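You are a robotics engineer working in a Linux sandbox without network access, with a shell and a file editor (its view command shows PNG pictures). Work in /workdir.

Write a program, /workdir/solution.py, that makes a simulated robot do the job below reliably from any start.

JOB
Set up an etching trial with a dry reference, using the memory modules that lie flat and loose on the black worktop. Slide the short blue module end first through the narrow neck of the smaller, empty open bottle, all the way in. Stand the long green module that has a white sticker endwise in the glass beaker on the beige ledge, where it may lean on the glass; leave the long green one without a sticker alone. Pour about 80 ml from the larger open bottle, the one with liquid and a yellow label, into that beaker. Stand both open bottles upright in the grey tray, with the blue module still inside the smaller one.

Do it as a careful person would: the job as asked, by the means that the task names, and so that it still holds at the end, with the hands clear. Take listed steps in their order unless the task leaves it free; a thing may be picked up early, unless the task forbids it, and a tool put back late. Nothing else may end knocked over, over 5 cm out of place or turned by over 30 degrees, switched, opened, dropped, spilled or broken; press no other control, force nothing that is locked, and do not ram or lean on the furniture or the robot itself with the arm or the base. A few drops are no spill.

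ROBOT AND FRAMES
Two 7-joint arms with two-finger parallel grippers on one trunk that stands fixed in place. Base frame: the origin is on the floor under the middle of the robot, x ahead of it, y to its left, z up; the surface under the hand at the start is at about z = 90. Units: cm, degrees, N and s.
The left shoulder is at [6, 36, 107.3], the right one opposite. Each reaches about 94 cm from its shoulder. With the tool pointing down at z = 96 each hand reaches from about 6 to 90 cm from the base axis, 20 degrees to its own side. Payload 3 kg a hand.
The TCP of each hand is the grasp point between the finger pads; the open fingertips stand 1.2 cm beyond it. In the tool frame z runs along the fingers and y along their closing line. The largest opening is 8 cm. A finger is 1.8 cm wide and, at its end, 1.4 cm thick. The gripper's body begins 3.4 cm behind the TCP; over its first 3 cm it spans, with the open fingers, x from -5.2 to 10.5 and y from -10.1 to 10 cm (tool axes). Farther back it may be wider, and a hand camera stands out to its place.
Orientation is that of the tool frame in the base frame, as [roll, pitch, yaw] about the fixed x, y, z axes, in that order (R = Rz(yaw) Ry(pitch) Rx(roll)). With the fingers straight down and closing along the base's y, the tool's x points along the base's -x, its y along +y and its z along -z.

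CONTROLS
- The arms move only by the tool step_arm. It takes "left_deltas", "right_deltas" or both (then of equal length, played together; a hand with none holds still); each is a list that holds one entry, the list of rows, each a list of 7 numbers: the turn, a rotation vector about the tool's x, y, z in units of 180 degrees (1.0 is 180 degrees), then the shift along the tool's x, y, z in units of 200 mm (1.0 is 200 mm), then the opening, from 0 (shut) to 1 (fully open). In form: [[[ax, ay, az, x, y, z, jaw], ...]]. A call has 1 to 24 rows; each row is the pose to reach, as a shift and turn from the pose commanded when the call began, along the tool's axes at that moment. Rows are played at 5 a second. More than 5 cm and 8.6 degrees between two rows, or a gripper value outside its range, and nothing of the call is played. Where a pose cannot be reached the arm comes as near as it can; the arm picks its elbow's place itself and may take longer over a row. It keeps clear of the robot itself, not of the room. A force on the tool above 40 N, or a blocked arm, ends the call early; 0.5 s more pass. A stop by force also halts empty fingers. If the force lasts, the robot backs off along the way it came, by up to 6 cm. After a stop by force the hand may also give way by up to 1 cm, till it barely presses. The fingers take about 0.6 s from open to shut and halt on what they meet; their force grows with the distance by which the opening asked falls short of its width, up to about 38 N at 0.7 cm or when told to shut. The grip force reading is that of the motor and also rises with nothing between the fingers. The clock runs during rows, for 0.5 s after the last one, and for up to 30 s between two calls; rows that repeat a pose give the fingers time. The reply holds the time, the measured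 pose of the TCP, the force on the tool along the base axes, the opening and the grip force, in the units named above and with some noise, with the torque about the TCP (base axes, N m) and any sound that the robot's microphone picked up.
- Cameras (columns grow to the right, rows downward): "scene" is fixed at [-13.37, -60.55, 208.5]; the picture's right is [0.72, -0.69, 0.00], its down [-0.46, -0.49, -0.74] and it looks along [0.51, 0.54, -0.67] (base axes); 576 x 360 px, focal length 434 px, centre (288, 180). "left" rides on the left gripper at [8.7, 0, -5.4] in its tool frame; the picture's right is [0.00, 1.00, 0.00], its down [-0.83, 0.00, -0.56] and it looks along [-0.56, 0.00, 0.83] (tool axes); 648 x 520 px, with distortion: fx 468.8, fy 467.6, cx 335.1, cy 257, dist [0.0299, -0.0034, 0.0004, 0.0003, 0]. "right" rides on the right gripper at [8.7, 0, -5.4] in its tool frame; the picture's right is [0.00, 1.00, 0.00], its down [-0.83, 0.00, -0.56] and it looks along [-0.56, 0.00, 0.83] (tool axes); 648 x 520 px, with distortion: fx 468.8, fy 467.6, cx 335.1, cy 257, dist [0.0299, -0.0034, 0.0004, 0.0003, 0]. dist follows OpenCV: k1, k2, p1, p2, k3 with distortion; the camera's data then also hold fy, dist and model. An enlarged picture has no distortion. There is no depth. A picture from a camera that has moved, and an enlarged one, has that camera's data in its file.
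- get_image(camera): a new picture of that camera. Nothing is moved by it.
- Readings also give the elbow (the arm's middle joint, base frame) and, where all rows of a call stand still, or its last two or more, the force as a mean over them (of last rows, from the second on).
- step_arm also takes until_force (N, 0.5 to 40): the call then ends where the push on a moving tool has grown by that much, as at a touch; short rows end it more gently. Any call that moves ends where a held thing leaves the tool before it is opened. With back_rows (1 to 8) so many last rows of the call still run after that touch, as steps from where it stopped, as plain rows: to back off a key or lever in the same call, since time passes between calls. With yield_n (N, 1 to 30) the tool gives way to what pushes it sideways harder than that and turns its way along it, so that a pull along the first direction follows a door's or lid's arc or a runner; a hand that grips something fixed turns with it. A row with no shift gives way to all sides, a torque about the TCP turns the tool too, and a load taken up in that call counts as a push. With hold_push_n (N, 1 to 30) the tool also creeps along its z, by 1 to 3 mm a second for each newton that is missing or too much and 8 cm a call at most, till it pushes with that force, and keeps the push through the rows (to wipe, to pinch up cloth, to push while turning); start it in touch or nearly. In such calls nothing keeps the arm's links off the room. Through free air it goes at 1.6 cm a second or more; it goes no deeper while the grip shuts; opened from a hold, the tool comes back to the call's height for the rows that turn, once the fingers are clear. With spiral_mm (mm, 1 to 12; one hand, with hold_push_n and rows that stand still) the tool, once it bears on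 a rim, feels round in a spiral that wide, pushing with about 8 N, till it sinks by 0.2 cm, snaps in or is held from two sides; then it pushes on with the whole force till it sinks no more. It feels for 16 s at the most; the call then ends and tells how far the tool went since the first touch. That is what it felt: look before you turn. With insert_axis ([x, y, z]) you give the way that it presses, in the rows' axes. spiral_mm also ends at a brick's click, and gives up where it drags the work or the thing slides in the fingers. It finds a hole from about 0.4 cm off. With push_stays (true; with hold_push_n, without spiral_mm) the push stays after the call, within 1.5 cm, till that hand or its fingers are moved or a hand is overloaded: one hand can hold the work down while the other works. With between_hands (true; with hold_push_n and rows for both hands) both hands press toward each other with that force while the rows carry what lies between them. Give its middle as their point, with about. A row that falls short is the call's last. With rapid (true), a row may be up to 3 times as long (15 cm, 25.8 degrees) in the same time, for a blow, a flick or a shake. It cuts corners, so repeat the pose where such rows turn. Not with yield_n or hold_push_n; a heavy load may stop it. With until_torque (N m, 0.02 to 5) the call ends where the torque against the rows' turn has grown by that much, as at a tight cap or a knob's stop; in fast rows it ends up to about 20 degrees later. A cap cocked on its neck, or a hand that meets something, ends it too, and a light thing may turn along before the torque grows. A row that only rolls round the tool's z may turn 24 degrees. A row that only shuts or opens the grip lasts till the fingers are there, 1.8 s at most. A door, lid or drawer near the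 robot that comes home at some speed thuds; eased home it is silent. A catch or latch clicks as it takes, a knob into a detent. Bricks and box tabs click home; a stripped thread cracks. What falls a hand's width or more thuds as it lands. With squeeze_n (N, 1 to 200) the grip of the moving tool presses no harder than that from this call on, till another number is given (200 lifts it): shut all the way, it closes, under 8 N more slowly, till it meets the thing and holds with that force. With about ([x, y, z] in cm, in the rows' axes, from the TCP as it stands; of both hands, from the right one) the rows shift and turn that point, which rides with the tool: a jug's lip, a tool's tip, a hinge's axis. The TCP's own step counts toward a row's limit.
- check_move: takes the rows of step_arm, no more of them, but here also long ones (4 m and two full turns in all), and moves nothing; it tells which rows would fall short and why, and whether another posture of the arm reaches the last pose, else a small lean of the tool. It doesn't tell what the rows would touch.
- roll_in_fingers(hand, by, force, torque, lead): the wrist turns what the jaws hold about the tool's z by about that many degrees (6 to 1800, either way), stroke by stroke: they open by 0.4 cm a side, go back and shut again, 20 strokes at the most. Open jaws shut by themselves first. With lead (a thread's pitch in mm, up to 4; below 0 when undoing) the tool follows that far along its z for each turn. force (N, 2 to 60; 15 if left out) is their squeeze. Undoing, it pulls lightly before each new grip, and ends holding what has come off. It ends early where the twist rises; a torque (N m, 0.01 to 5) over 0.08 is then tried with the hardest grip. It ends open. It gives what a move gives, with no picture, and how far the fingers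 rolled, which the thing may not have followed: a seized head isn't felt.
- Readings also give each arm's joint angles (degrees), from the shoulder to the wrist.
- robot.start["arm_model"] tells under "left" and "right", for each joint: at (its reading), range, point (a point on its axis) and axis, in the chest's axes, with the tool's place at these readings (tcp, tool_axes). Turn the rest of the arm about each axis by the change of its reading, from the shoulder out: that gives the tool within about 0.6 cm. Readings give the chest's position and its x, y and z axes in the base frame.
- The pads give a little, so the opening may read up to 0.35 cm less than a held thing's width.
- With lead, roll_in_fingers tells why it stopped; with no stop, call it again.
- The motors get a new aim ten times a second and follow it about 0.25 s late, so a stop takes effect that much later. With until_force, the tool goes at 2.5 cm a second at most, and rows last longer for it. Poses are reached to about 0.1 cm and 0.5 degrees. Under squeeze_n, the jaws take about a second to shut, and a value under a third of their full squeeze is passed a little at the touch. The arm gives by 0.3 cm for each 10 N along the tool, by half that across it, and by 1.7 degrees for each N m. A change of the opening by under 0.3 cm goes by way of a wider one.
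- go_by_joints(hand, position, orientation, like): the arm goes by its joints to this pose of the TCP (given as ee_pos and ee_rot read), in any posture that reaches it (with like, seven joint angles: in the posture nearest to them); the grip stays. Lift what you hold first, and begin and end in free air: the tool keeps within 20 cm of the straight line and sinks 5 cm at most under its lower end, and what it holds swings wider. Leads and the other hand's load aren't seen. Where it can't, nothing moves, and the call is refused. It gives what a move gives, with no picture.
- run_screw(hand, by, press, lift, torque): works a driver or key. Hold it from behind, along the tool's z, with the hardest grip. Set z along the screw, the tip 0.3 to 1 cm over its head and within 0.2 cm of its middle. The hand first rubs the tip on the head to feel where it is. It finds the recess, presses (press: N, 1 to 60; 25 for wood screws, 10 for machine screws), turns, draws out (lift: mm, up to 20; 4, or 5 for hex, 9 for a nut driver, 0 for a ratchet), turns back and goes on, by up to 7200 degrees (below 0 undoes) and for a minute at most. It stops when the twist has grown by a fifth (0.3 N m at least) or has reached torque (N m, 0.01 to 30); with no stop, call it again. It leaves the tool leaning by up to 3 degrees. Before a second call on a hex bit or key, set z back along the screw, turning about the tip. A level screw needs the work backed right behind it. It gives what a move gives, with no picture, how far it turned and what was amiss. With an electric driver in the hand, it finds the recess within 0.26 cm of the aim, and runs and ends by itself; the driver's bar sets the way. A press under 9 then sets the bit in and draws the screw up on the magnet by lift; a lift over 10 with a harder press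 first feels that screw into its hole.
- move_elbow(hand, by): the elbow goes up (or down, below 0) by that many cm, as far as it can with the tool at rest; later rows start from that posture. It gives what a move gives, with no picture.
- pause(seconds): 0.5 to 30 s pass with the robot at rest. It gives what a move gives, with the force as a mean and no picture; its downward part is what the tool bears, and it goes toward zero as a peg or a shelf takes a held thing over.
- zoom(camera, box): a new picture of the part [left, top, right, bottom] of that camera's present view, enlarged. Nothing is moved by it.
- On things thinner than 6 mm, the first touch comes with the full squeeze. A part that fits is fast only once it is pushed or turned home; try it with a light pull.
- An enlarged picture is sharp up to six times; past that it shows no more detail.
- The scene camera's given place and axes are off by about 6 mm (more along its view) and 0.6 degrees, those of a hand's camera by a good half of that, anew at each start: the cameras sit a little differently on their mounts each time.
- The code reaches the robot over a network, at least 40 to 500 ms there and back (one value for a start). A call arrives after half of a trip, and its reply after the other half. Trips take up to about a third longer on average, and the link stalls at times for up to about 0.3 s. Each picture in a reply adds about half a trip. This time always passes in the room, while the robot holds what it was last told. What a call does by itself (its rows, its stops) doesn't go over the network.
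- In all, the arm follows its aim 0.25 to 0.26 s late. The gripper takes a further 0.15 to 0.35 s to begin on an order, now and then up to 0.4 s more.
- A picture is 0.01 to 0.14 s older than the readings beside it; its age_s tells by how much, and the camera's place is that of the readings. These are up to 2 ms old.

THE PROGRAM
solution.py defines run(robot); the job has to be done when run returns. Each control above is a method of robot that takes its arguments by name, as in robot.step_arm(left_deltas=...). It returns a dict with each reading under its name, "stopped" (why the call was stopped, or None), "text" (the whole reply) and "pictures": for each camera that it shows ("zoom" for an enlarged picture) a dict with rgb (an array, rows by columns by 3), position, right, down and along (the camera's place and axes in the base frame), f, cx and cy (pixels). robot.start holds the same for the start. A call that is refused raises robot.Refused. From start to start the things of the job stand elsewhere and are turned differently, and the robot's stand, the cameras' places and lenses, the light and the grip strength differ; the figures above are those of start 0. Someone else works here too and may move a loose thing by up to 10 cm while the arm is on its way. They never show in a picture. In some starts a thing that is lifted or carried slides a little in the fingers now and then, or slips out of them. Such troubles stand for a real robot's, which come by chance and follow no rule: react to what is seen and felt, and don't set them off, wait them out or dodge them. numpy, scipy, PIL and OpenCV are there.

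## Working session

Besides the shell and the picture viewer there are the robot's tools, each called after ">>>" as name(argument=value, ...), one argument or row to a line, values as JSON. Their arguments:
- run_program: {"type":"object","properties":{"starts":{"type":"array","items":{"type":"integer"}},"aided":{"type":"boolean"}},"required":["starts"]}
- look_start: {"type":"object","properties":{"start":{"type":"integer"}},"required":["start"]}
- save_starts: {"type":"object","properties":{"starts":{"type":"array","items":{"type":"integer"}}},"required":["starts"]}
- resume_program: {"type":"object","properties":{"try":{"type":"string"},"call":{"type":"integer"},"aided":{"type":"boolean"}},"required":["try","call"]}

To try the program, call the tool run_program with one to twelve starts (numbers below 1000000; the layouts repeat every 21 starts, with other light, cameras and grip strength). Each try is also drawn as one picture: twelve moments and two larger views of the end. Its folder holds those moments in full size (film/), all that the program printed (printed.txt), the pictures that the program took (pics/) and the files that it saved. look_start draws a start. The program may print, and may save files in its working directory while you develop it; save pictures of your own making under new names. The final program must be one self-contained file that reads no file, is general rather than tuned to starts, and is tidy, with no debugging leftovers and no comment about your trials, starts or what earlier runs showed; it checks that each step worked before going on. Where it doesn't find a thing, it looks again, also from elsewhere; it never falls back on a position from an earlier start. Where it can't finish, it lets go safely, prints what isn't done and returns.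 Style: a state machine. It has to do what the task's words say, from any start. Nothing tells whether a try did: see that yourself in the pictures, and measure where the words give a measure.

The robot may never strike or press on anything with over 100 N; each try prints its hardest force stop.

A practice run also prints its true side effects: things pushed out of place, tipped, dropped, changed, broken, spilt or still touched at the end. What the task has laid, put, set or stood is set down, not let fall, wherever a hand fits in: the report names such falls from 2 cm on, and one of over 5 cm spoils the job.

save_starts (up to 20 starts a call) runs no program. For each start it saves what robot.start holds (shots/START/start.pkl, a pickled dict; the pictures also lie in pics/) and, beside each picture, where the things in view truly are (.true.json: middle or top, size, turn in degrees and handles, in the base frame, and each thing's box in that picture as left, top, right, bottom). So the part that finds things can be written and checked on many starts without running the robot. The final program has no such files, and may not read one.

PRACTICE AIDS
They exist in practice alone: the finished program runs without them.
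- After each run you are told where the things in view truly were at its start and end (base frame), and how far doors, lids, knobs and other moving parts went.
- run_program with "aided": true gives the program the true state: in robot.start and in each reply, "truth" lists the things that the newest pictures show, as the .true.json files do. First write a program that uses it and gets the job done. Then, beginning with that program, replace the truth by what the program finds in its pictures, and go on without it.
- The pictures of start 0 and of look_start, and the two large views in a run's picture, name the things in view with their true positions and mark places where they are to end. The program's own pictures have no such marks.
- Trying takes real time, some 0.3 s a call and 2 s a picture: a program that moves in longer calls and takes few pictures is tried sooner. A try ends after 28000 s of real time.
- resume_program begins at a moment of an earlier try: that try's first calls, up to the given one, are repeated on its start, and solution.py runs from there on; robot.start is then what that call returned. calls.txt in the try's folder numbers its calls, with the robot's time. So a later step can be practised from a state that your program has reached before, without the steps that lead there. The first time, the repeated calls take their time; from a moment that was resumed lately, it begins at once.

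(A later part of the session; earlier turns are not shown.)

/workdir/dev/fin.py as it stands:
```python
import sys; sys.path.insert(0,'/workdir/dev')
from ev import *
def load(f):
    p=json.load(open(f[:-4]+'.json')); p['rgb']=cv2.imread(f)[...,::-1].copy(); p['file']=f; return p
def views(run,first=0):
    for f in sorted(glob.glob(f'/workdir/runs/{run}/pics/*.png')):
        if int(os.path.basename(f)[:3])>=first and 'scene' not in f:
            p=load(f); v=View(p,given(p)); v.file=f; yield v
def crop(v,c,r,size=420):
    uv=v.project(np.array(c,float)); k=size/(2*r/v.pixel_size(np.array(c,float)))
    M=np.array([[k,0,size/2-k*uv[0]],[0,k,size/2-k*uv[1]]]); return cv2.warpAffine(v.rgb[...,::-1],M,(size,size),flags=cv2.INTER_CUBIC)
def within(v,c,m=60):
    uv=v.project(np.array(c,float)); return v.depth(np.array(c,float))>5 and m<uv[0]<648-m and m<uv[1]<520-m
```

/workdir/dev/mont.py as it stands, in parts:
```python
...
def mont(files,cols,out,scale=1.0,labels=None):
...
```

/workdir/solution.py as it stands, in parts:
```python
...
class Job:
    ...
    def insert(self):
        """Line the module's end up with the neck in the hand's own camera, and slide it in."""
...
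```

View /workdir/viz/end035.png

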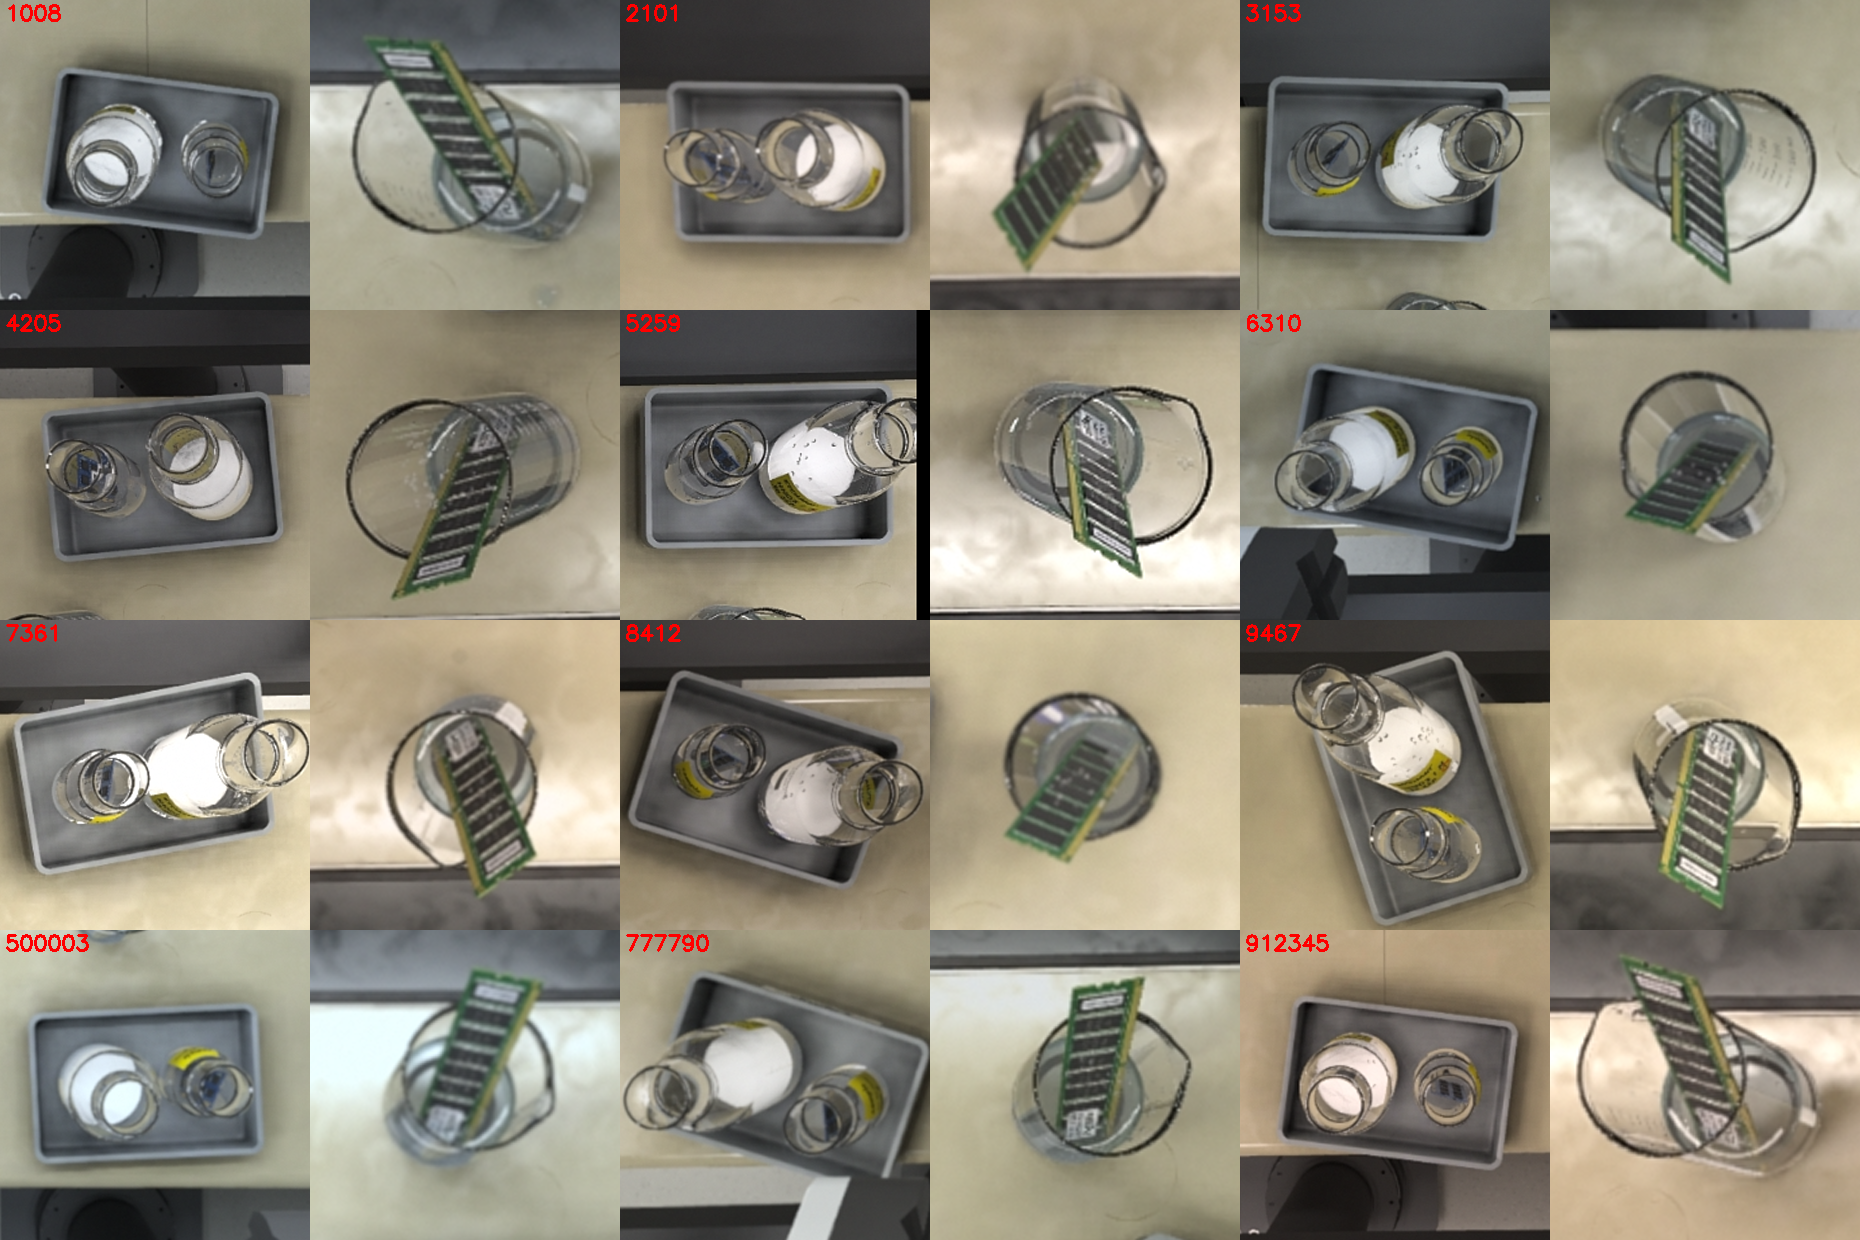

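View /workdir/runs/035_start6310/film.png

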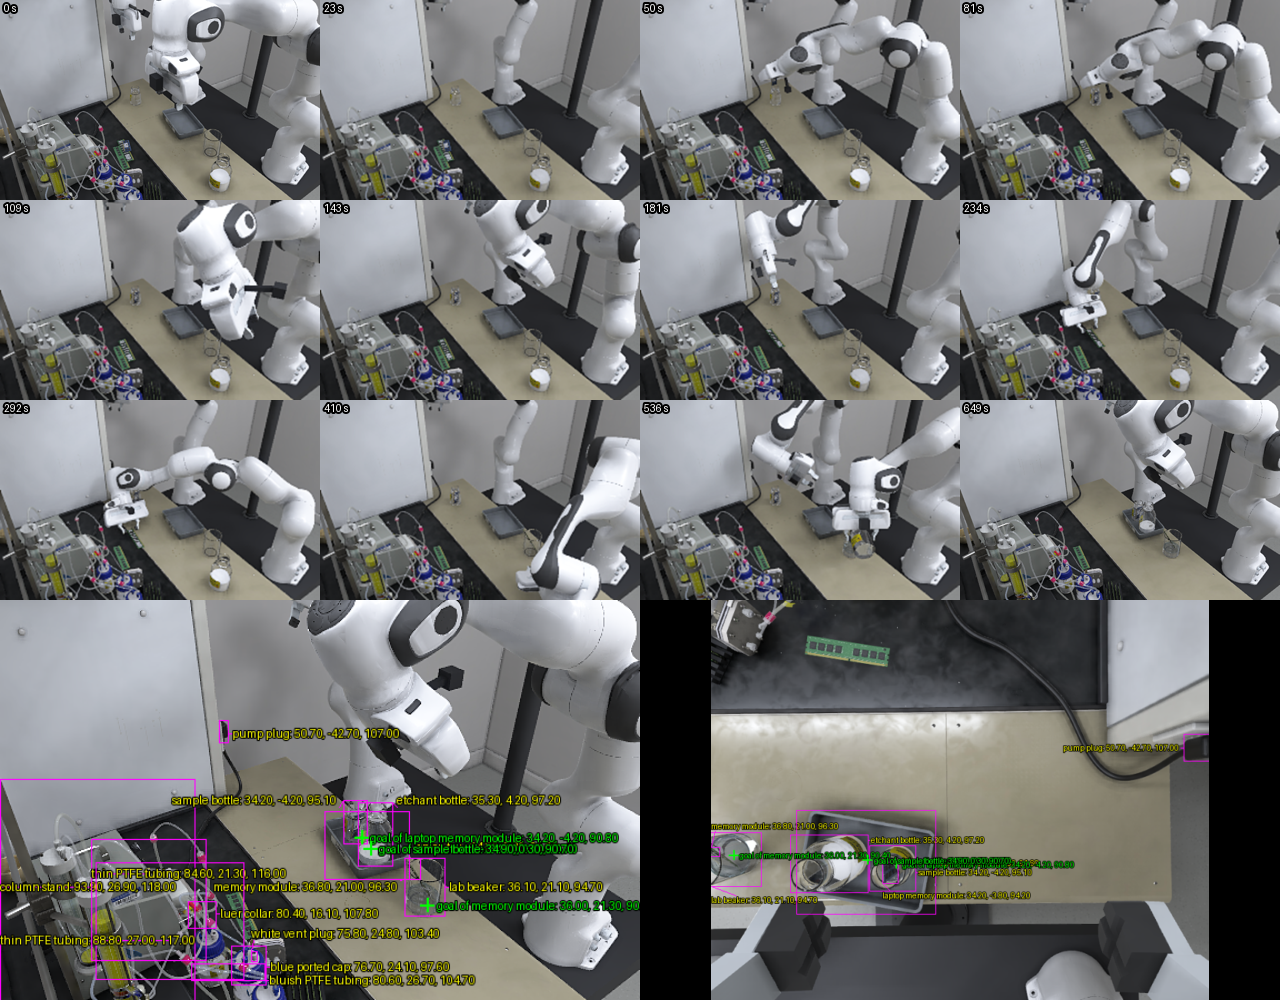

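```bash
cd /workdir; cmp solution.py runs/035_start1008/solution.py && echo "solution.py is the tested file"; ls runs/035_start6310/pics | grep png | sed -n '14,52p' | tr '\n' ' '
OMP_NUM_THREADS=1 python - <<'E'
import sys; sys.path.insert(0,'/workdir/dev')
from fin import *
b=(58.4,2.9)
V=[v for v in views('035_start1008') if 'zoom' not in v.file and within(v,(*b,95),40) and v.position[2]>138]
ims=[crop(v,(53,1,90),13,420) for v in (V[0],V[1],V[-2],V[-1])]; lab=['1008 '+os.path.basename(v.file)[:-4] for v in (V[0],V[1],V[-2],V[-1])]
W=[v for v in views('035_start6310',65) if int(os.path.basename(v.file)[:3])<185 and v.position[2]<108 and v.position[0]>48][:12]
ims+=[cv2.resize(v.rgb[...,::-1],(420,337),interpolation=cv2.INTER_AREA) for v in W]; lab+=['6310 '+os.path.basename(v.file)[:-4] for v in W]
mont(ims,4,'viz/ev035.png',1,lab)
E
```

```text
solution.py is the tested file
016_zoom.png 027_left.png 029_left.png 035_left.png 041_left.png 044_left.png 046_left.png 048_left.png 050_left.png 063_left.png 070_left.png 071_right.png 072_zoom.png 074_zoom.png 085_left.png 087_left.png 094_left.png 102_left.png 103_right.png 104_zoom.png 115_right.png 117_right.png 123_right.png 134_right.png 135_left.png 136_zoom.png 148_right.png 150_right.png 166_right.png 167_left.png 168_zoom.png 179_left.png 181_left.png 188_left.png 198_left.png 199_zoom.png 201_left.png 202_zoom.png 204_left.png 
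```

View /workdir/viz/ev035.png

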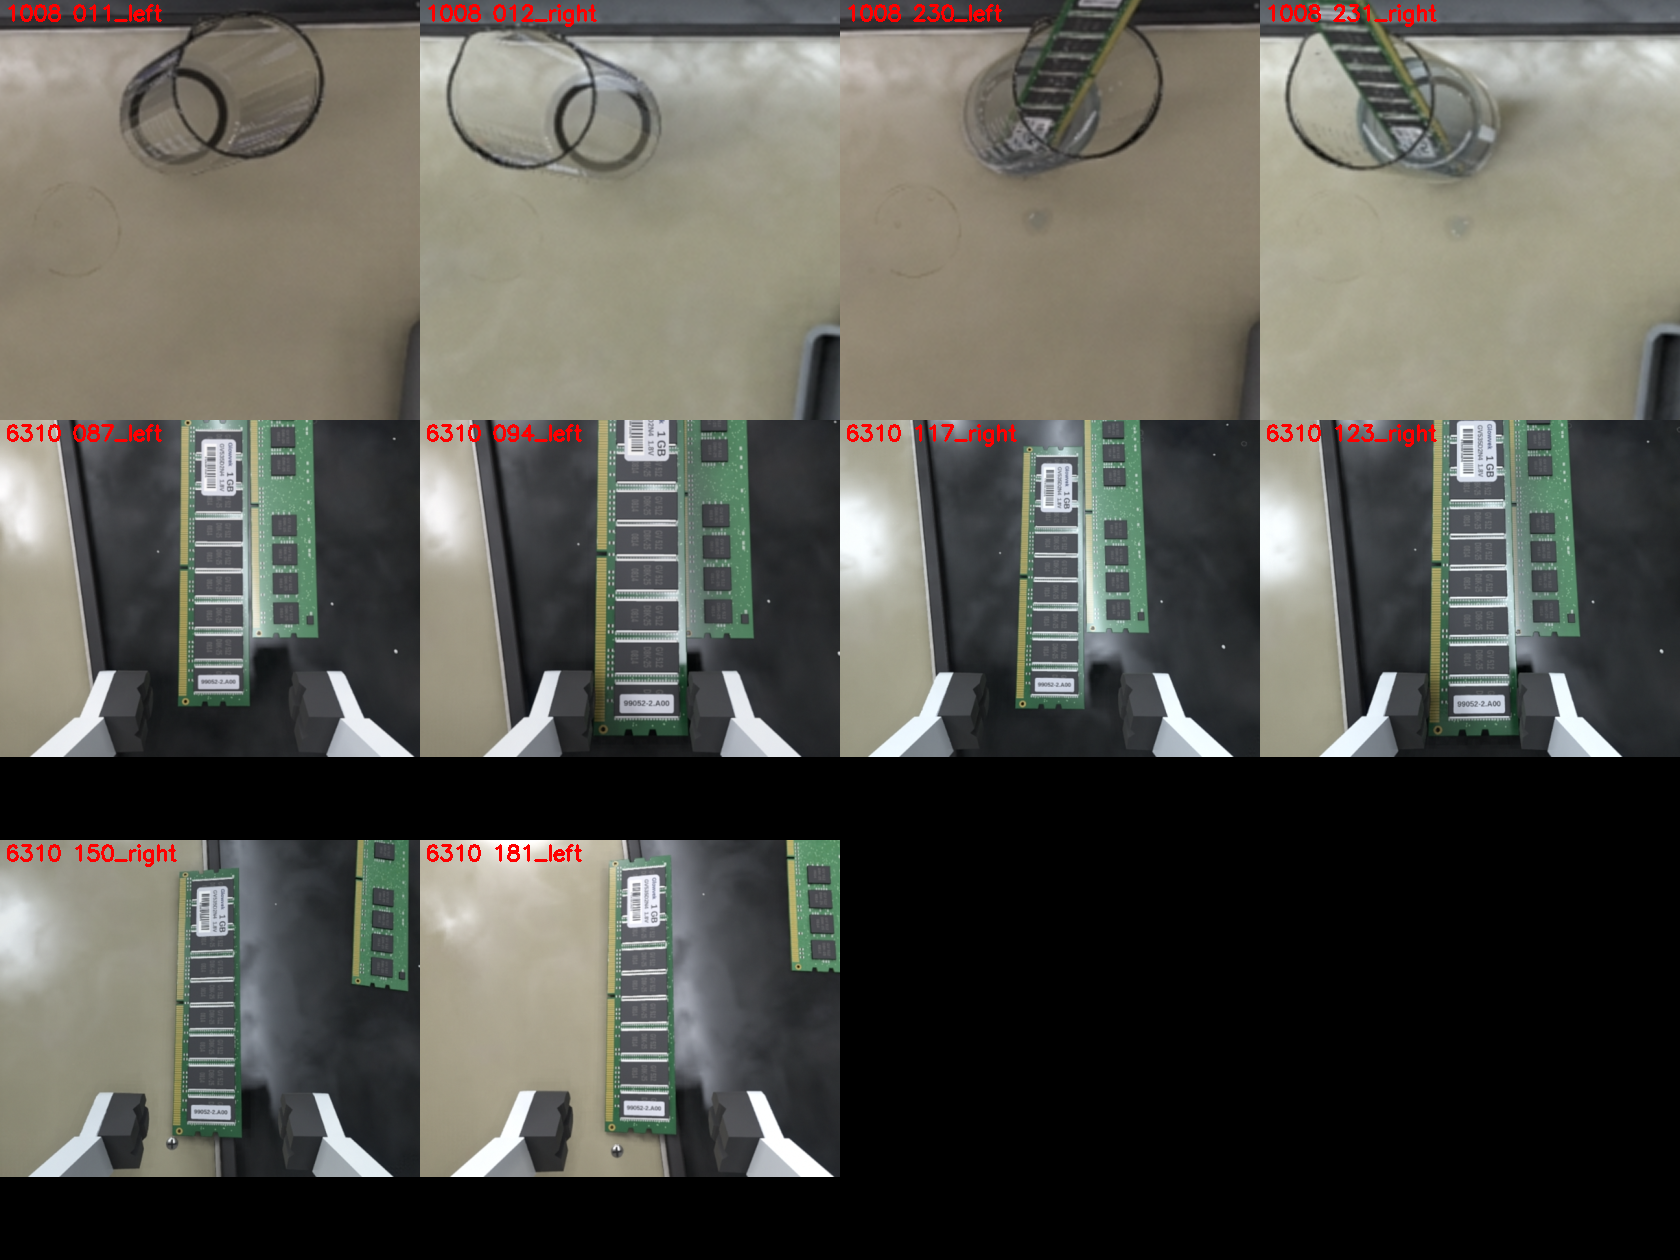

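```bash
cd /workdir; cmp solution.py runs/035_start1008/solution.py && echo "solution.py is the tested file"
OMP_NUM_THREADS=1 python - <<'E'
import sys; sys.path.insert(0,'/workdir/dev')
from fin import *
A={445:(48.5,6.5),448:(53.5,15.5),449:(51.7,2.7),454:(51,12.1),455:(57.7,13.1),456:(48,-6),457:(58.4,14.4),459:(53.6,3.9),460:(52.4,4.1),461:(45.8,8.9),443:(40.2,11.9),447:(63.4,24.9)}
B={1008:(58.4,2.9),2101:(44.8,18.8),3153:(42,-2.9),4205:(50,7.6),5259:(44.5,-9),6310:(36,21.3),7361:(47.1,23.7),8412:(32,16.5),9467:(54.5,35.4),500003:(57.7,13.1),777790:(51,12.1),912345:(58.4,2.9)}
ims=[];lab=[]
for run,S in (('034',A),('035',B)):
    for s,b in S.items():
        V=[v for v in list(views(f'{run}_start{s}',200))[-4:] if 'zoom' not in v.file and within(v,(*b,90),30)]
        v=min(V,key=lambda v:np.linalg.norm(v.position[:2]-b)/(v.position[2]-90))
        ims.append(crop(v,(*b,90),11,250)); lab.append(s)
mont(ims,6,'viz/drips.png',1,lab)
E
grep -h -B1 "Done: 80 ml" runs/03[45]_*/printed.txt | grep "^At" | awk '{print $4}' | sort -n | tr '\n' ' '; echo; grep -l "The job is done" runs/03[45]_*/printed.txt | wc -l; grep -E "^[A-Z_]+:" runs/03[45]_*/printed.txt | cut -c6-140
```

```text
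solution.py is the tested file
74 75 75 76 77 77 77 78 78 79 79 80 80 80 80 81 82 82 84 86 88 88 89 89 
24
034_start443/printed.txt:STOW: the large bottle is not seen where it should sit in the fingers
034_start445/printed.txt:STOW: the tray is not seen where it was
034_start445/printed.txt:STOW: the tray is not seen where it was
034_start454/printed.txt:STOW: the large bottle is better carried to the tray by its neck
034_start455/printed.txt:STOW: the right arm stopped: stopped in row 12 (right hand): the held thing left the tool; the commanded pose 
034_start459/printed.txt:INSERT: the sample is not seen where it was
035_start3153/printed.txt:STOW: the large bottle is better carried to the tray by its neck
035_start3153/printed.txt:STOW: the left arm stopped: stopped in row 15 (left hand): the held thing left the tool; the commanded pose i
035_start5259/printed.txt:STOW: the large bottle is better carried to the tray by its neck
035_start6310/printed.txt:STAND: the left arm stopped: stopped in row 8 (left hand): the held thing left the tool; the commanded pose i
035_start6310/printed.txt:STAND: the right arm stopped: stopped in row 8 (right hand): the held thing left the tool; the commanded pose
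035_start6310/printed.txt:PICK_MODULE: the right arm stopped: stopped in row 6 (right hand): the held thing left the tool; the commande
035_start8412/printed.txt:STOW: the large bottle is better carried to the tray by its neck
035_start912345/printed.txt:STOW: the sample bottle has slid to the fingertips
```

View /workdir/viz/drips.png

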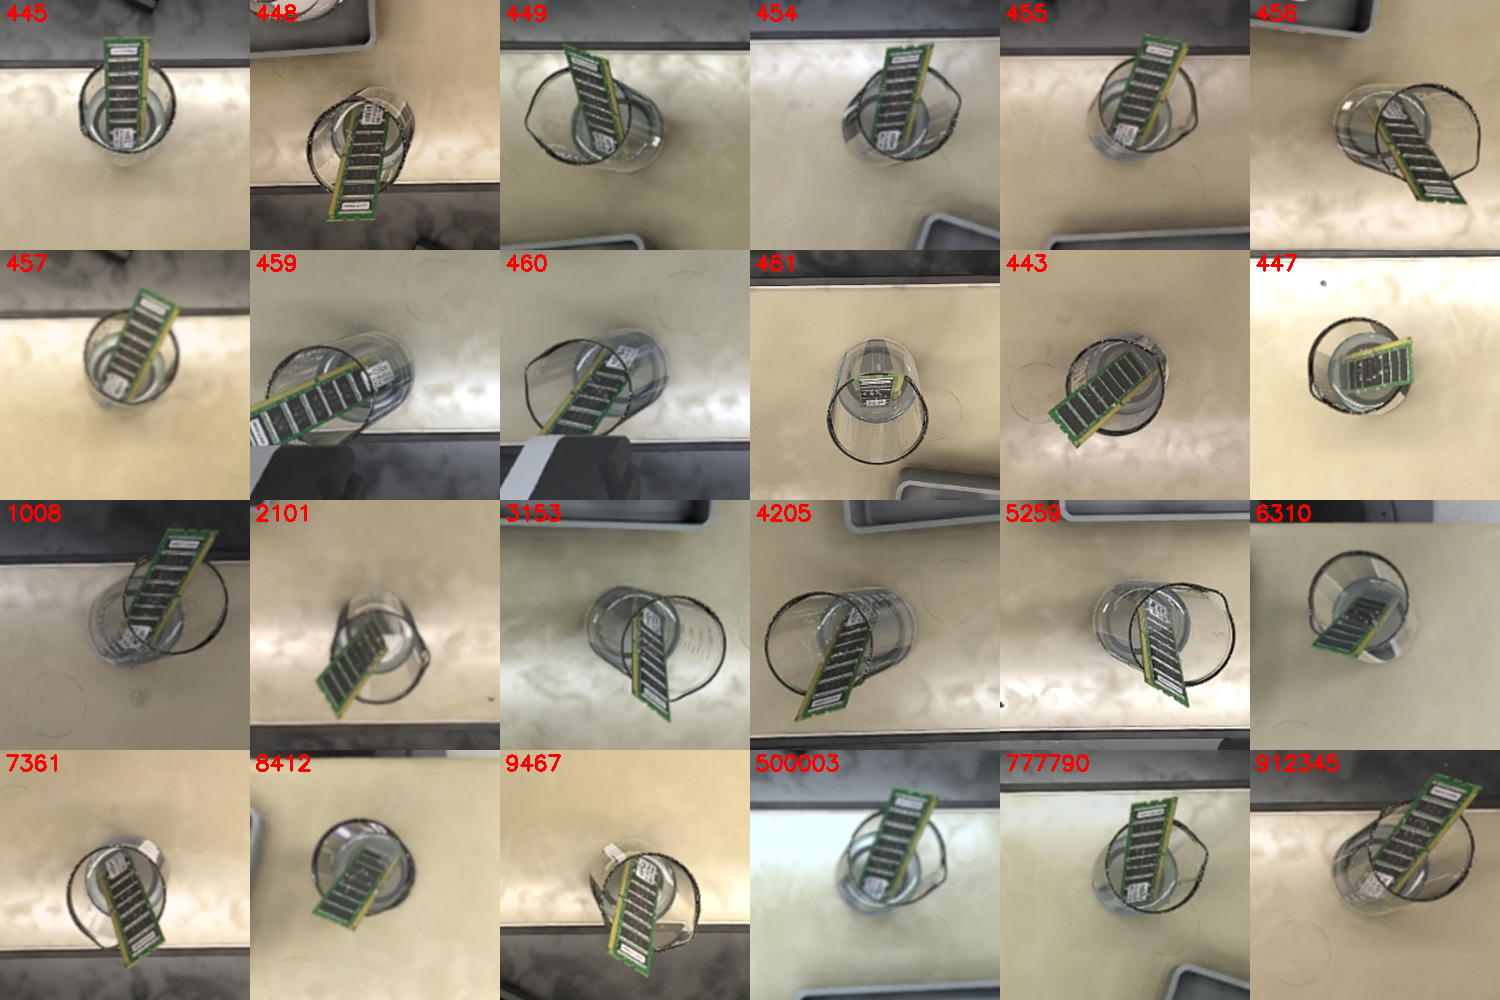

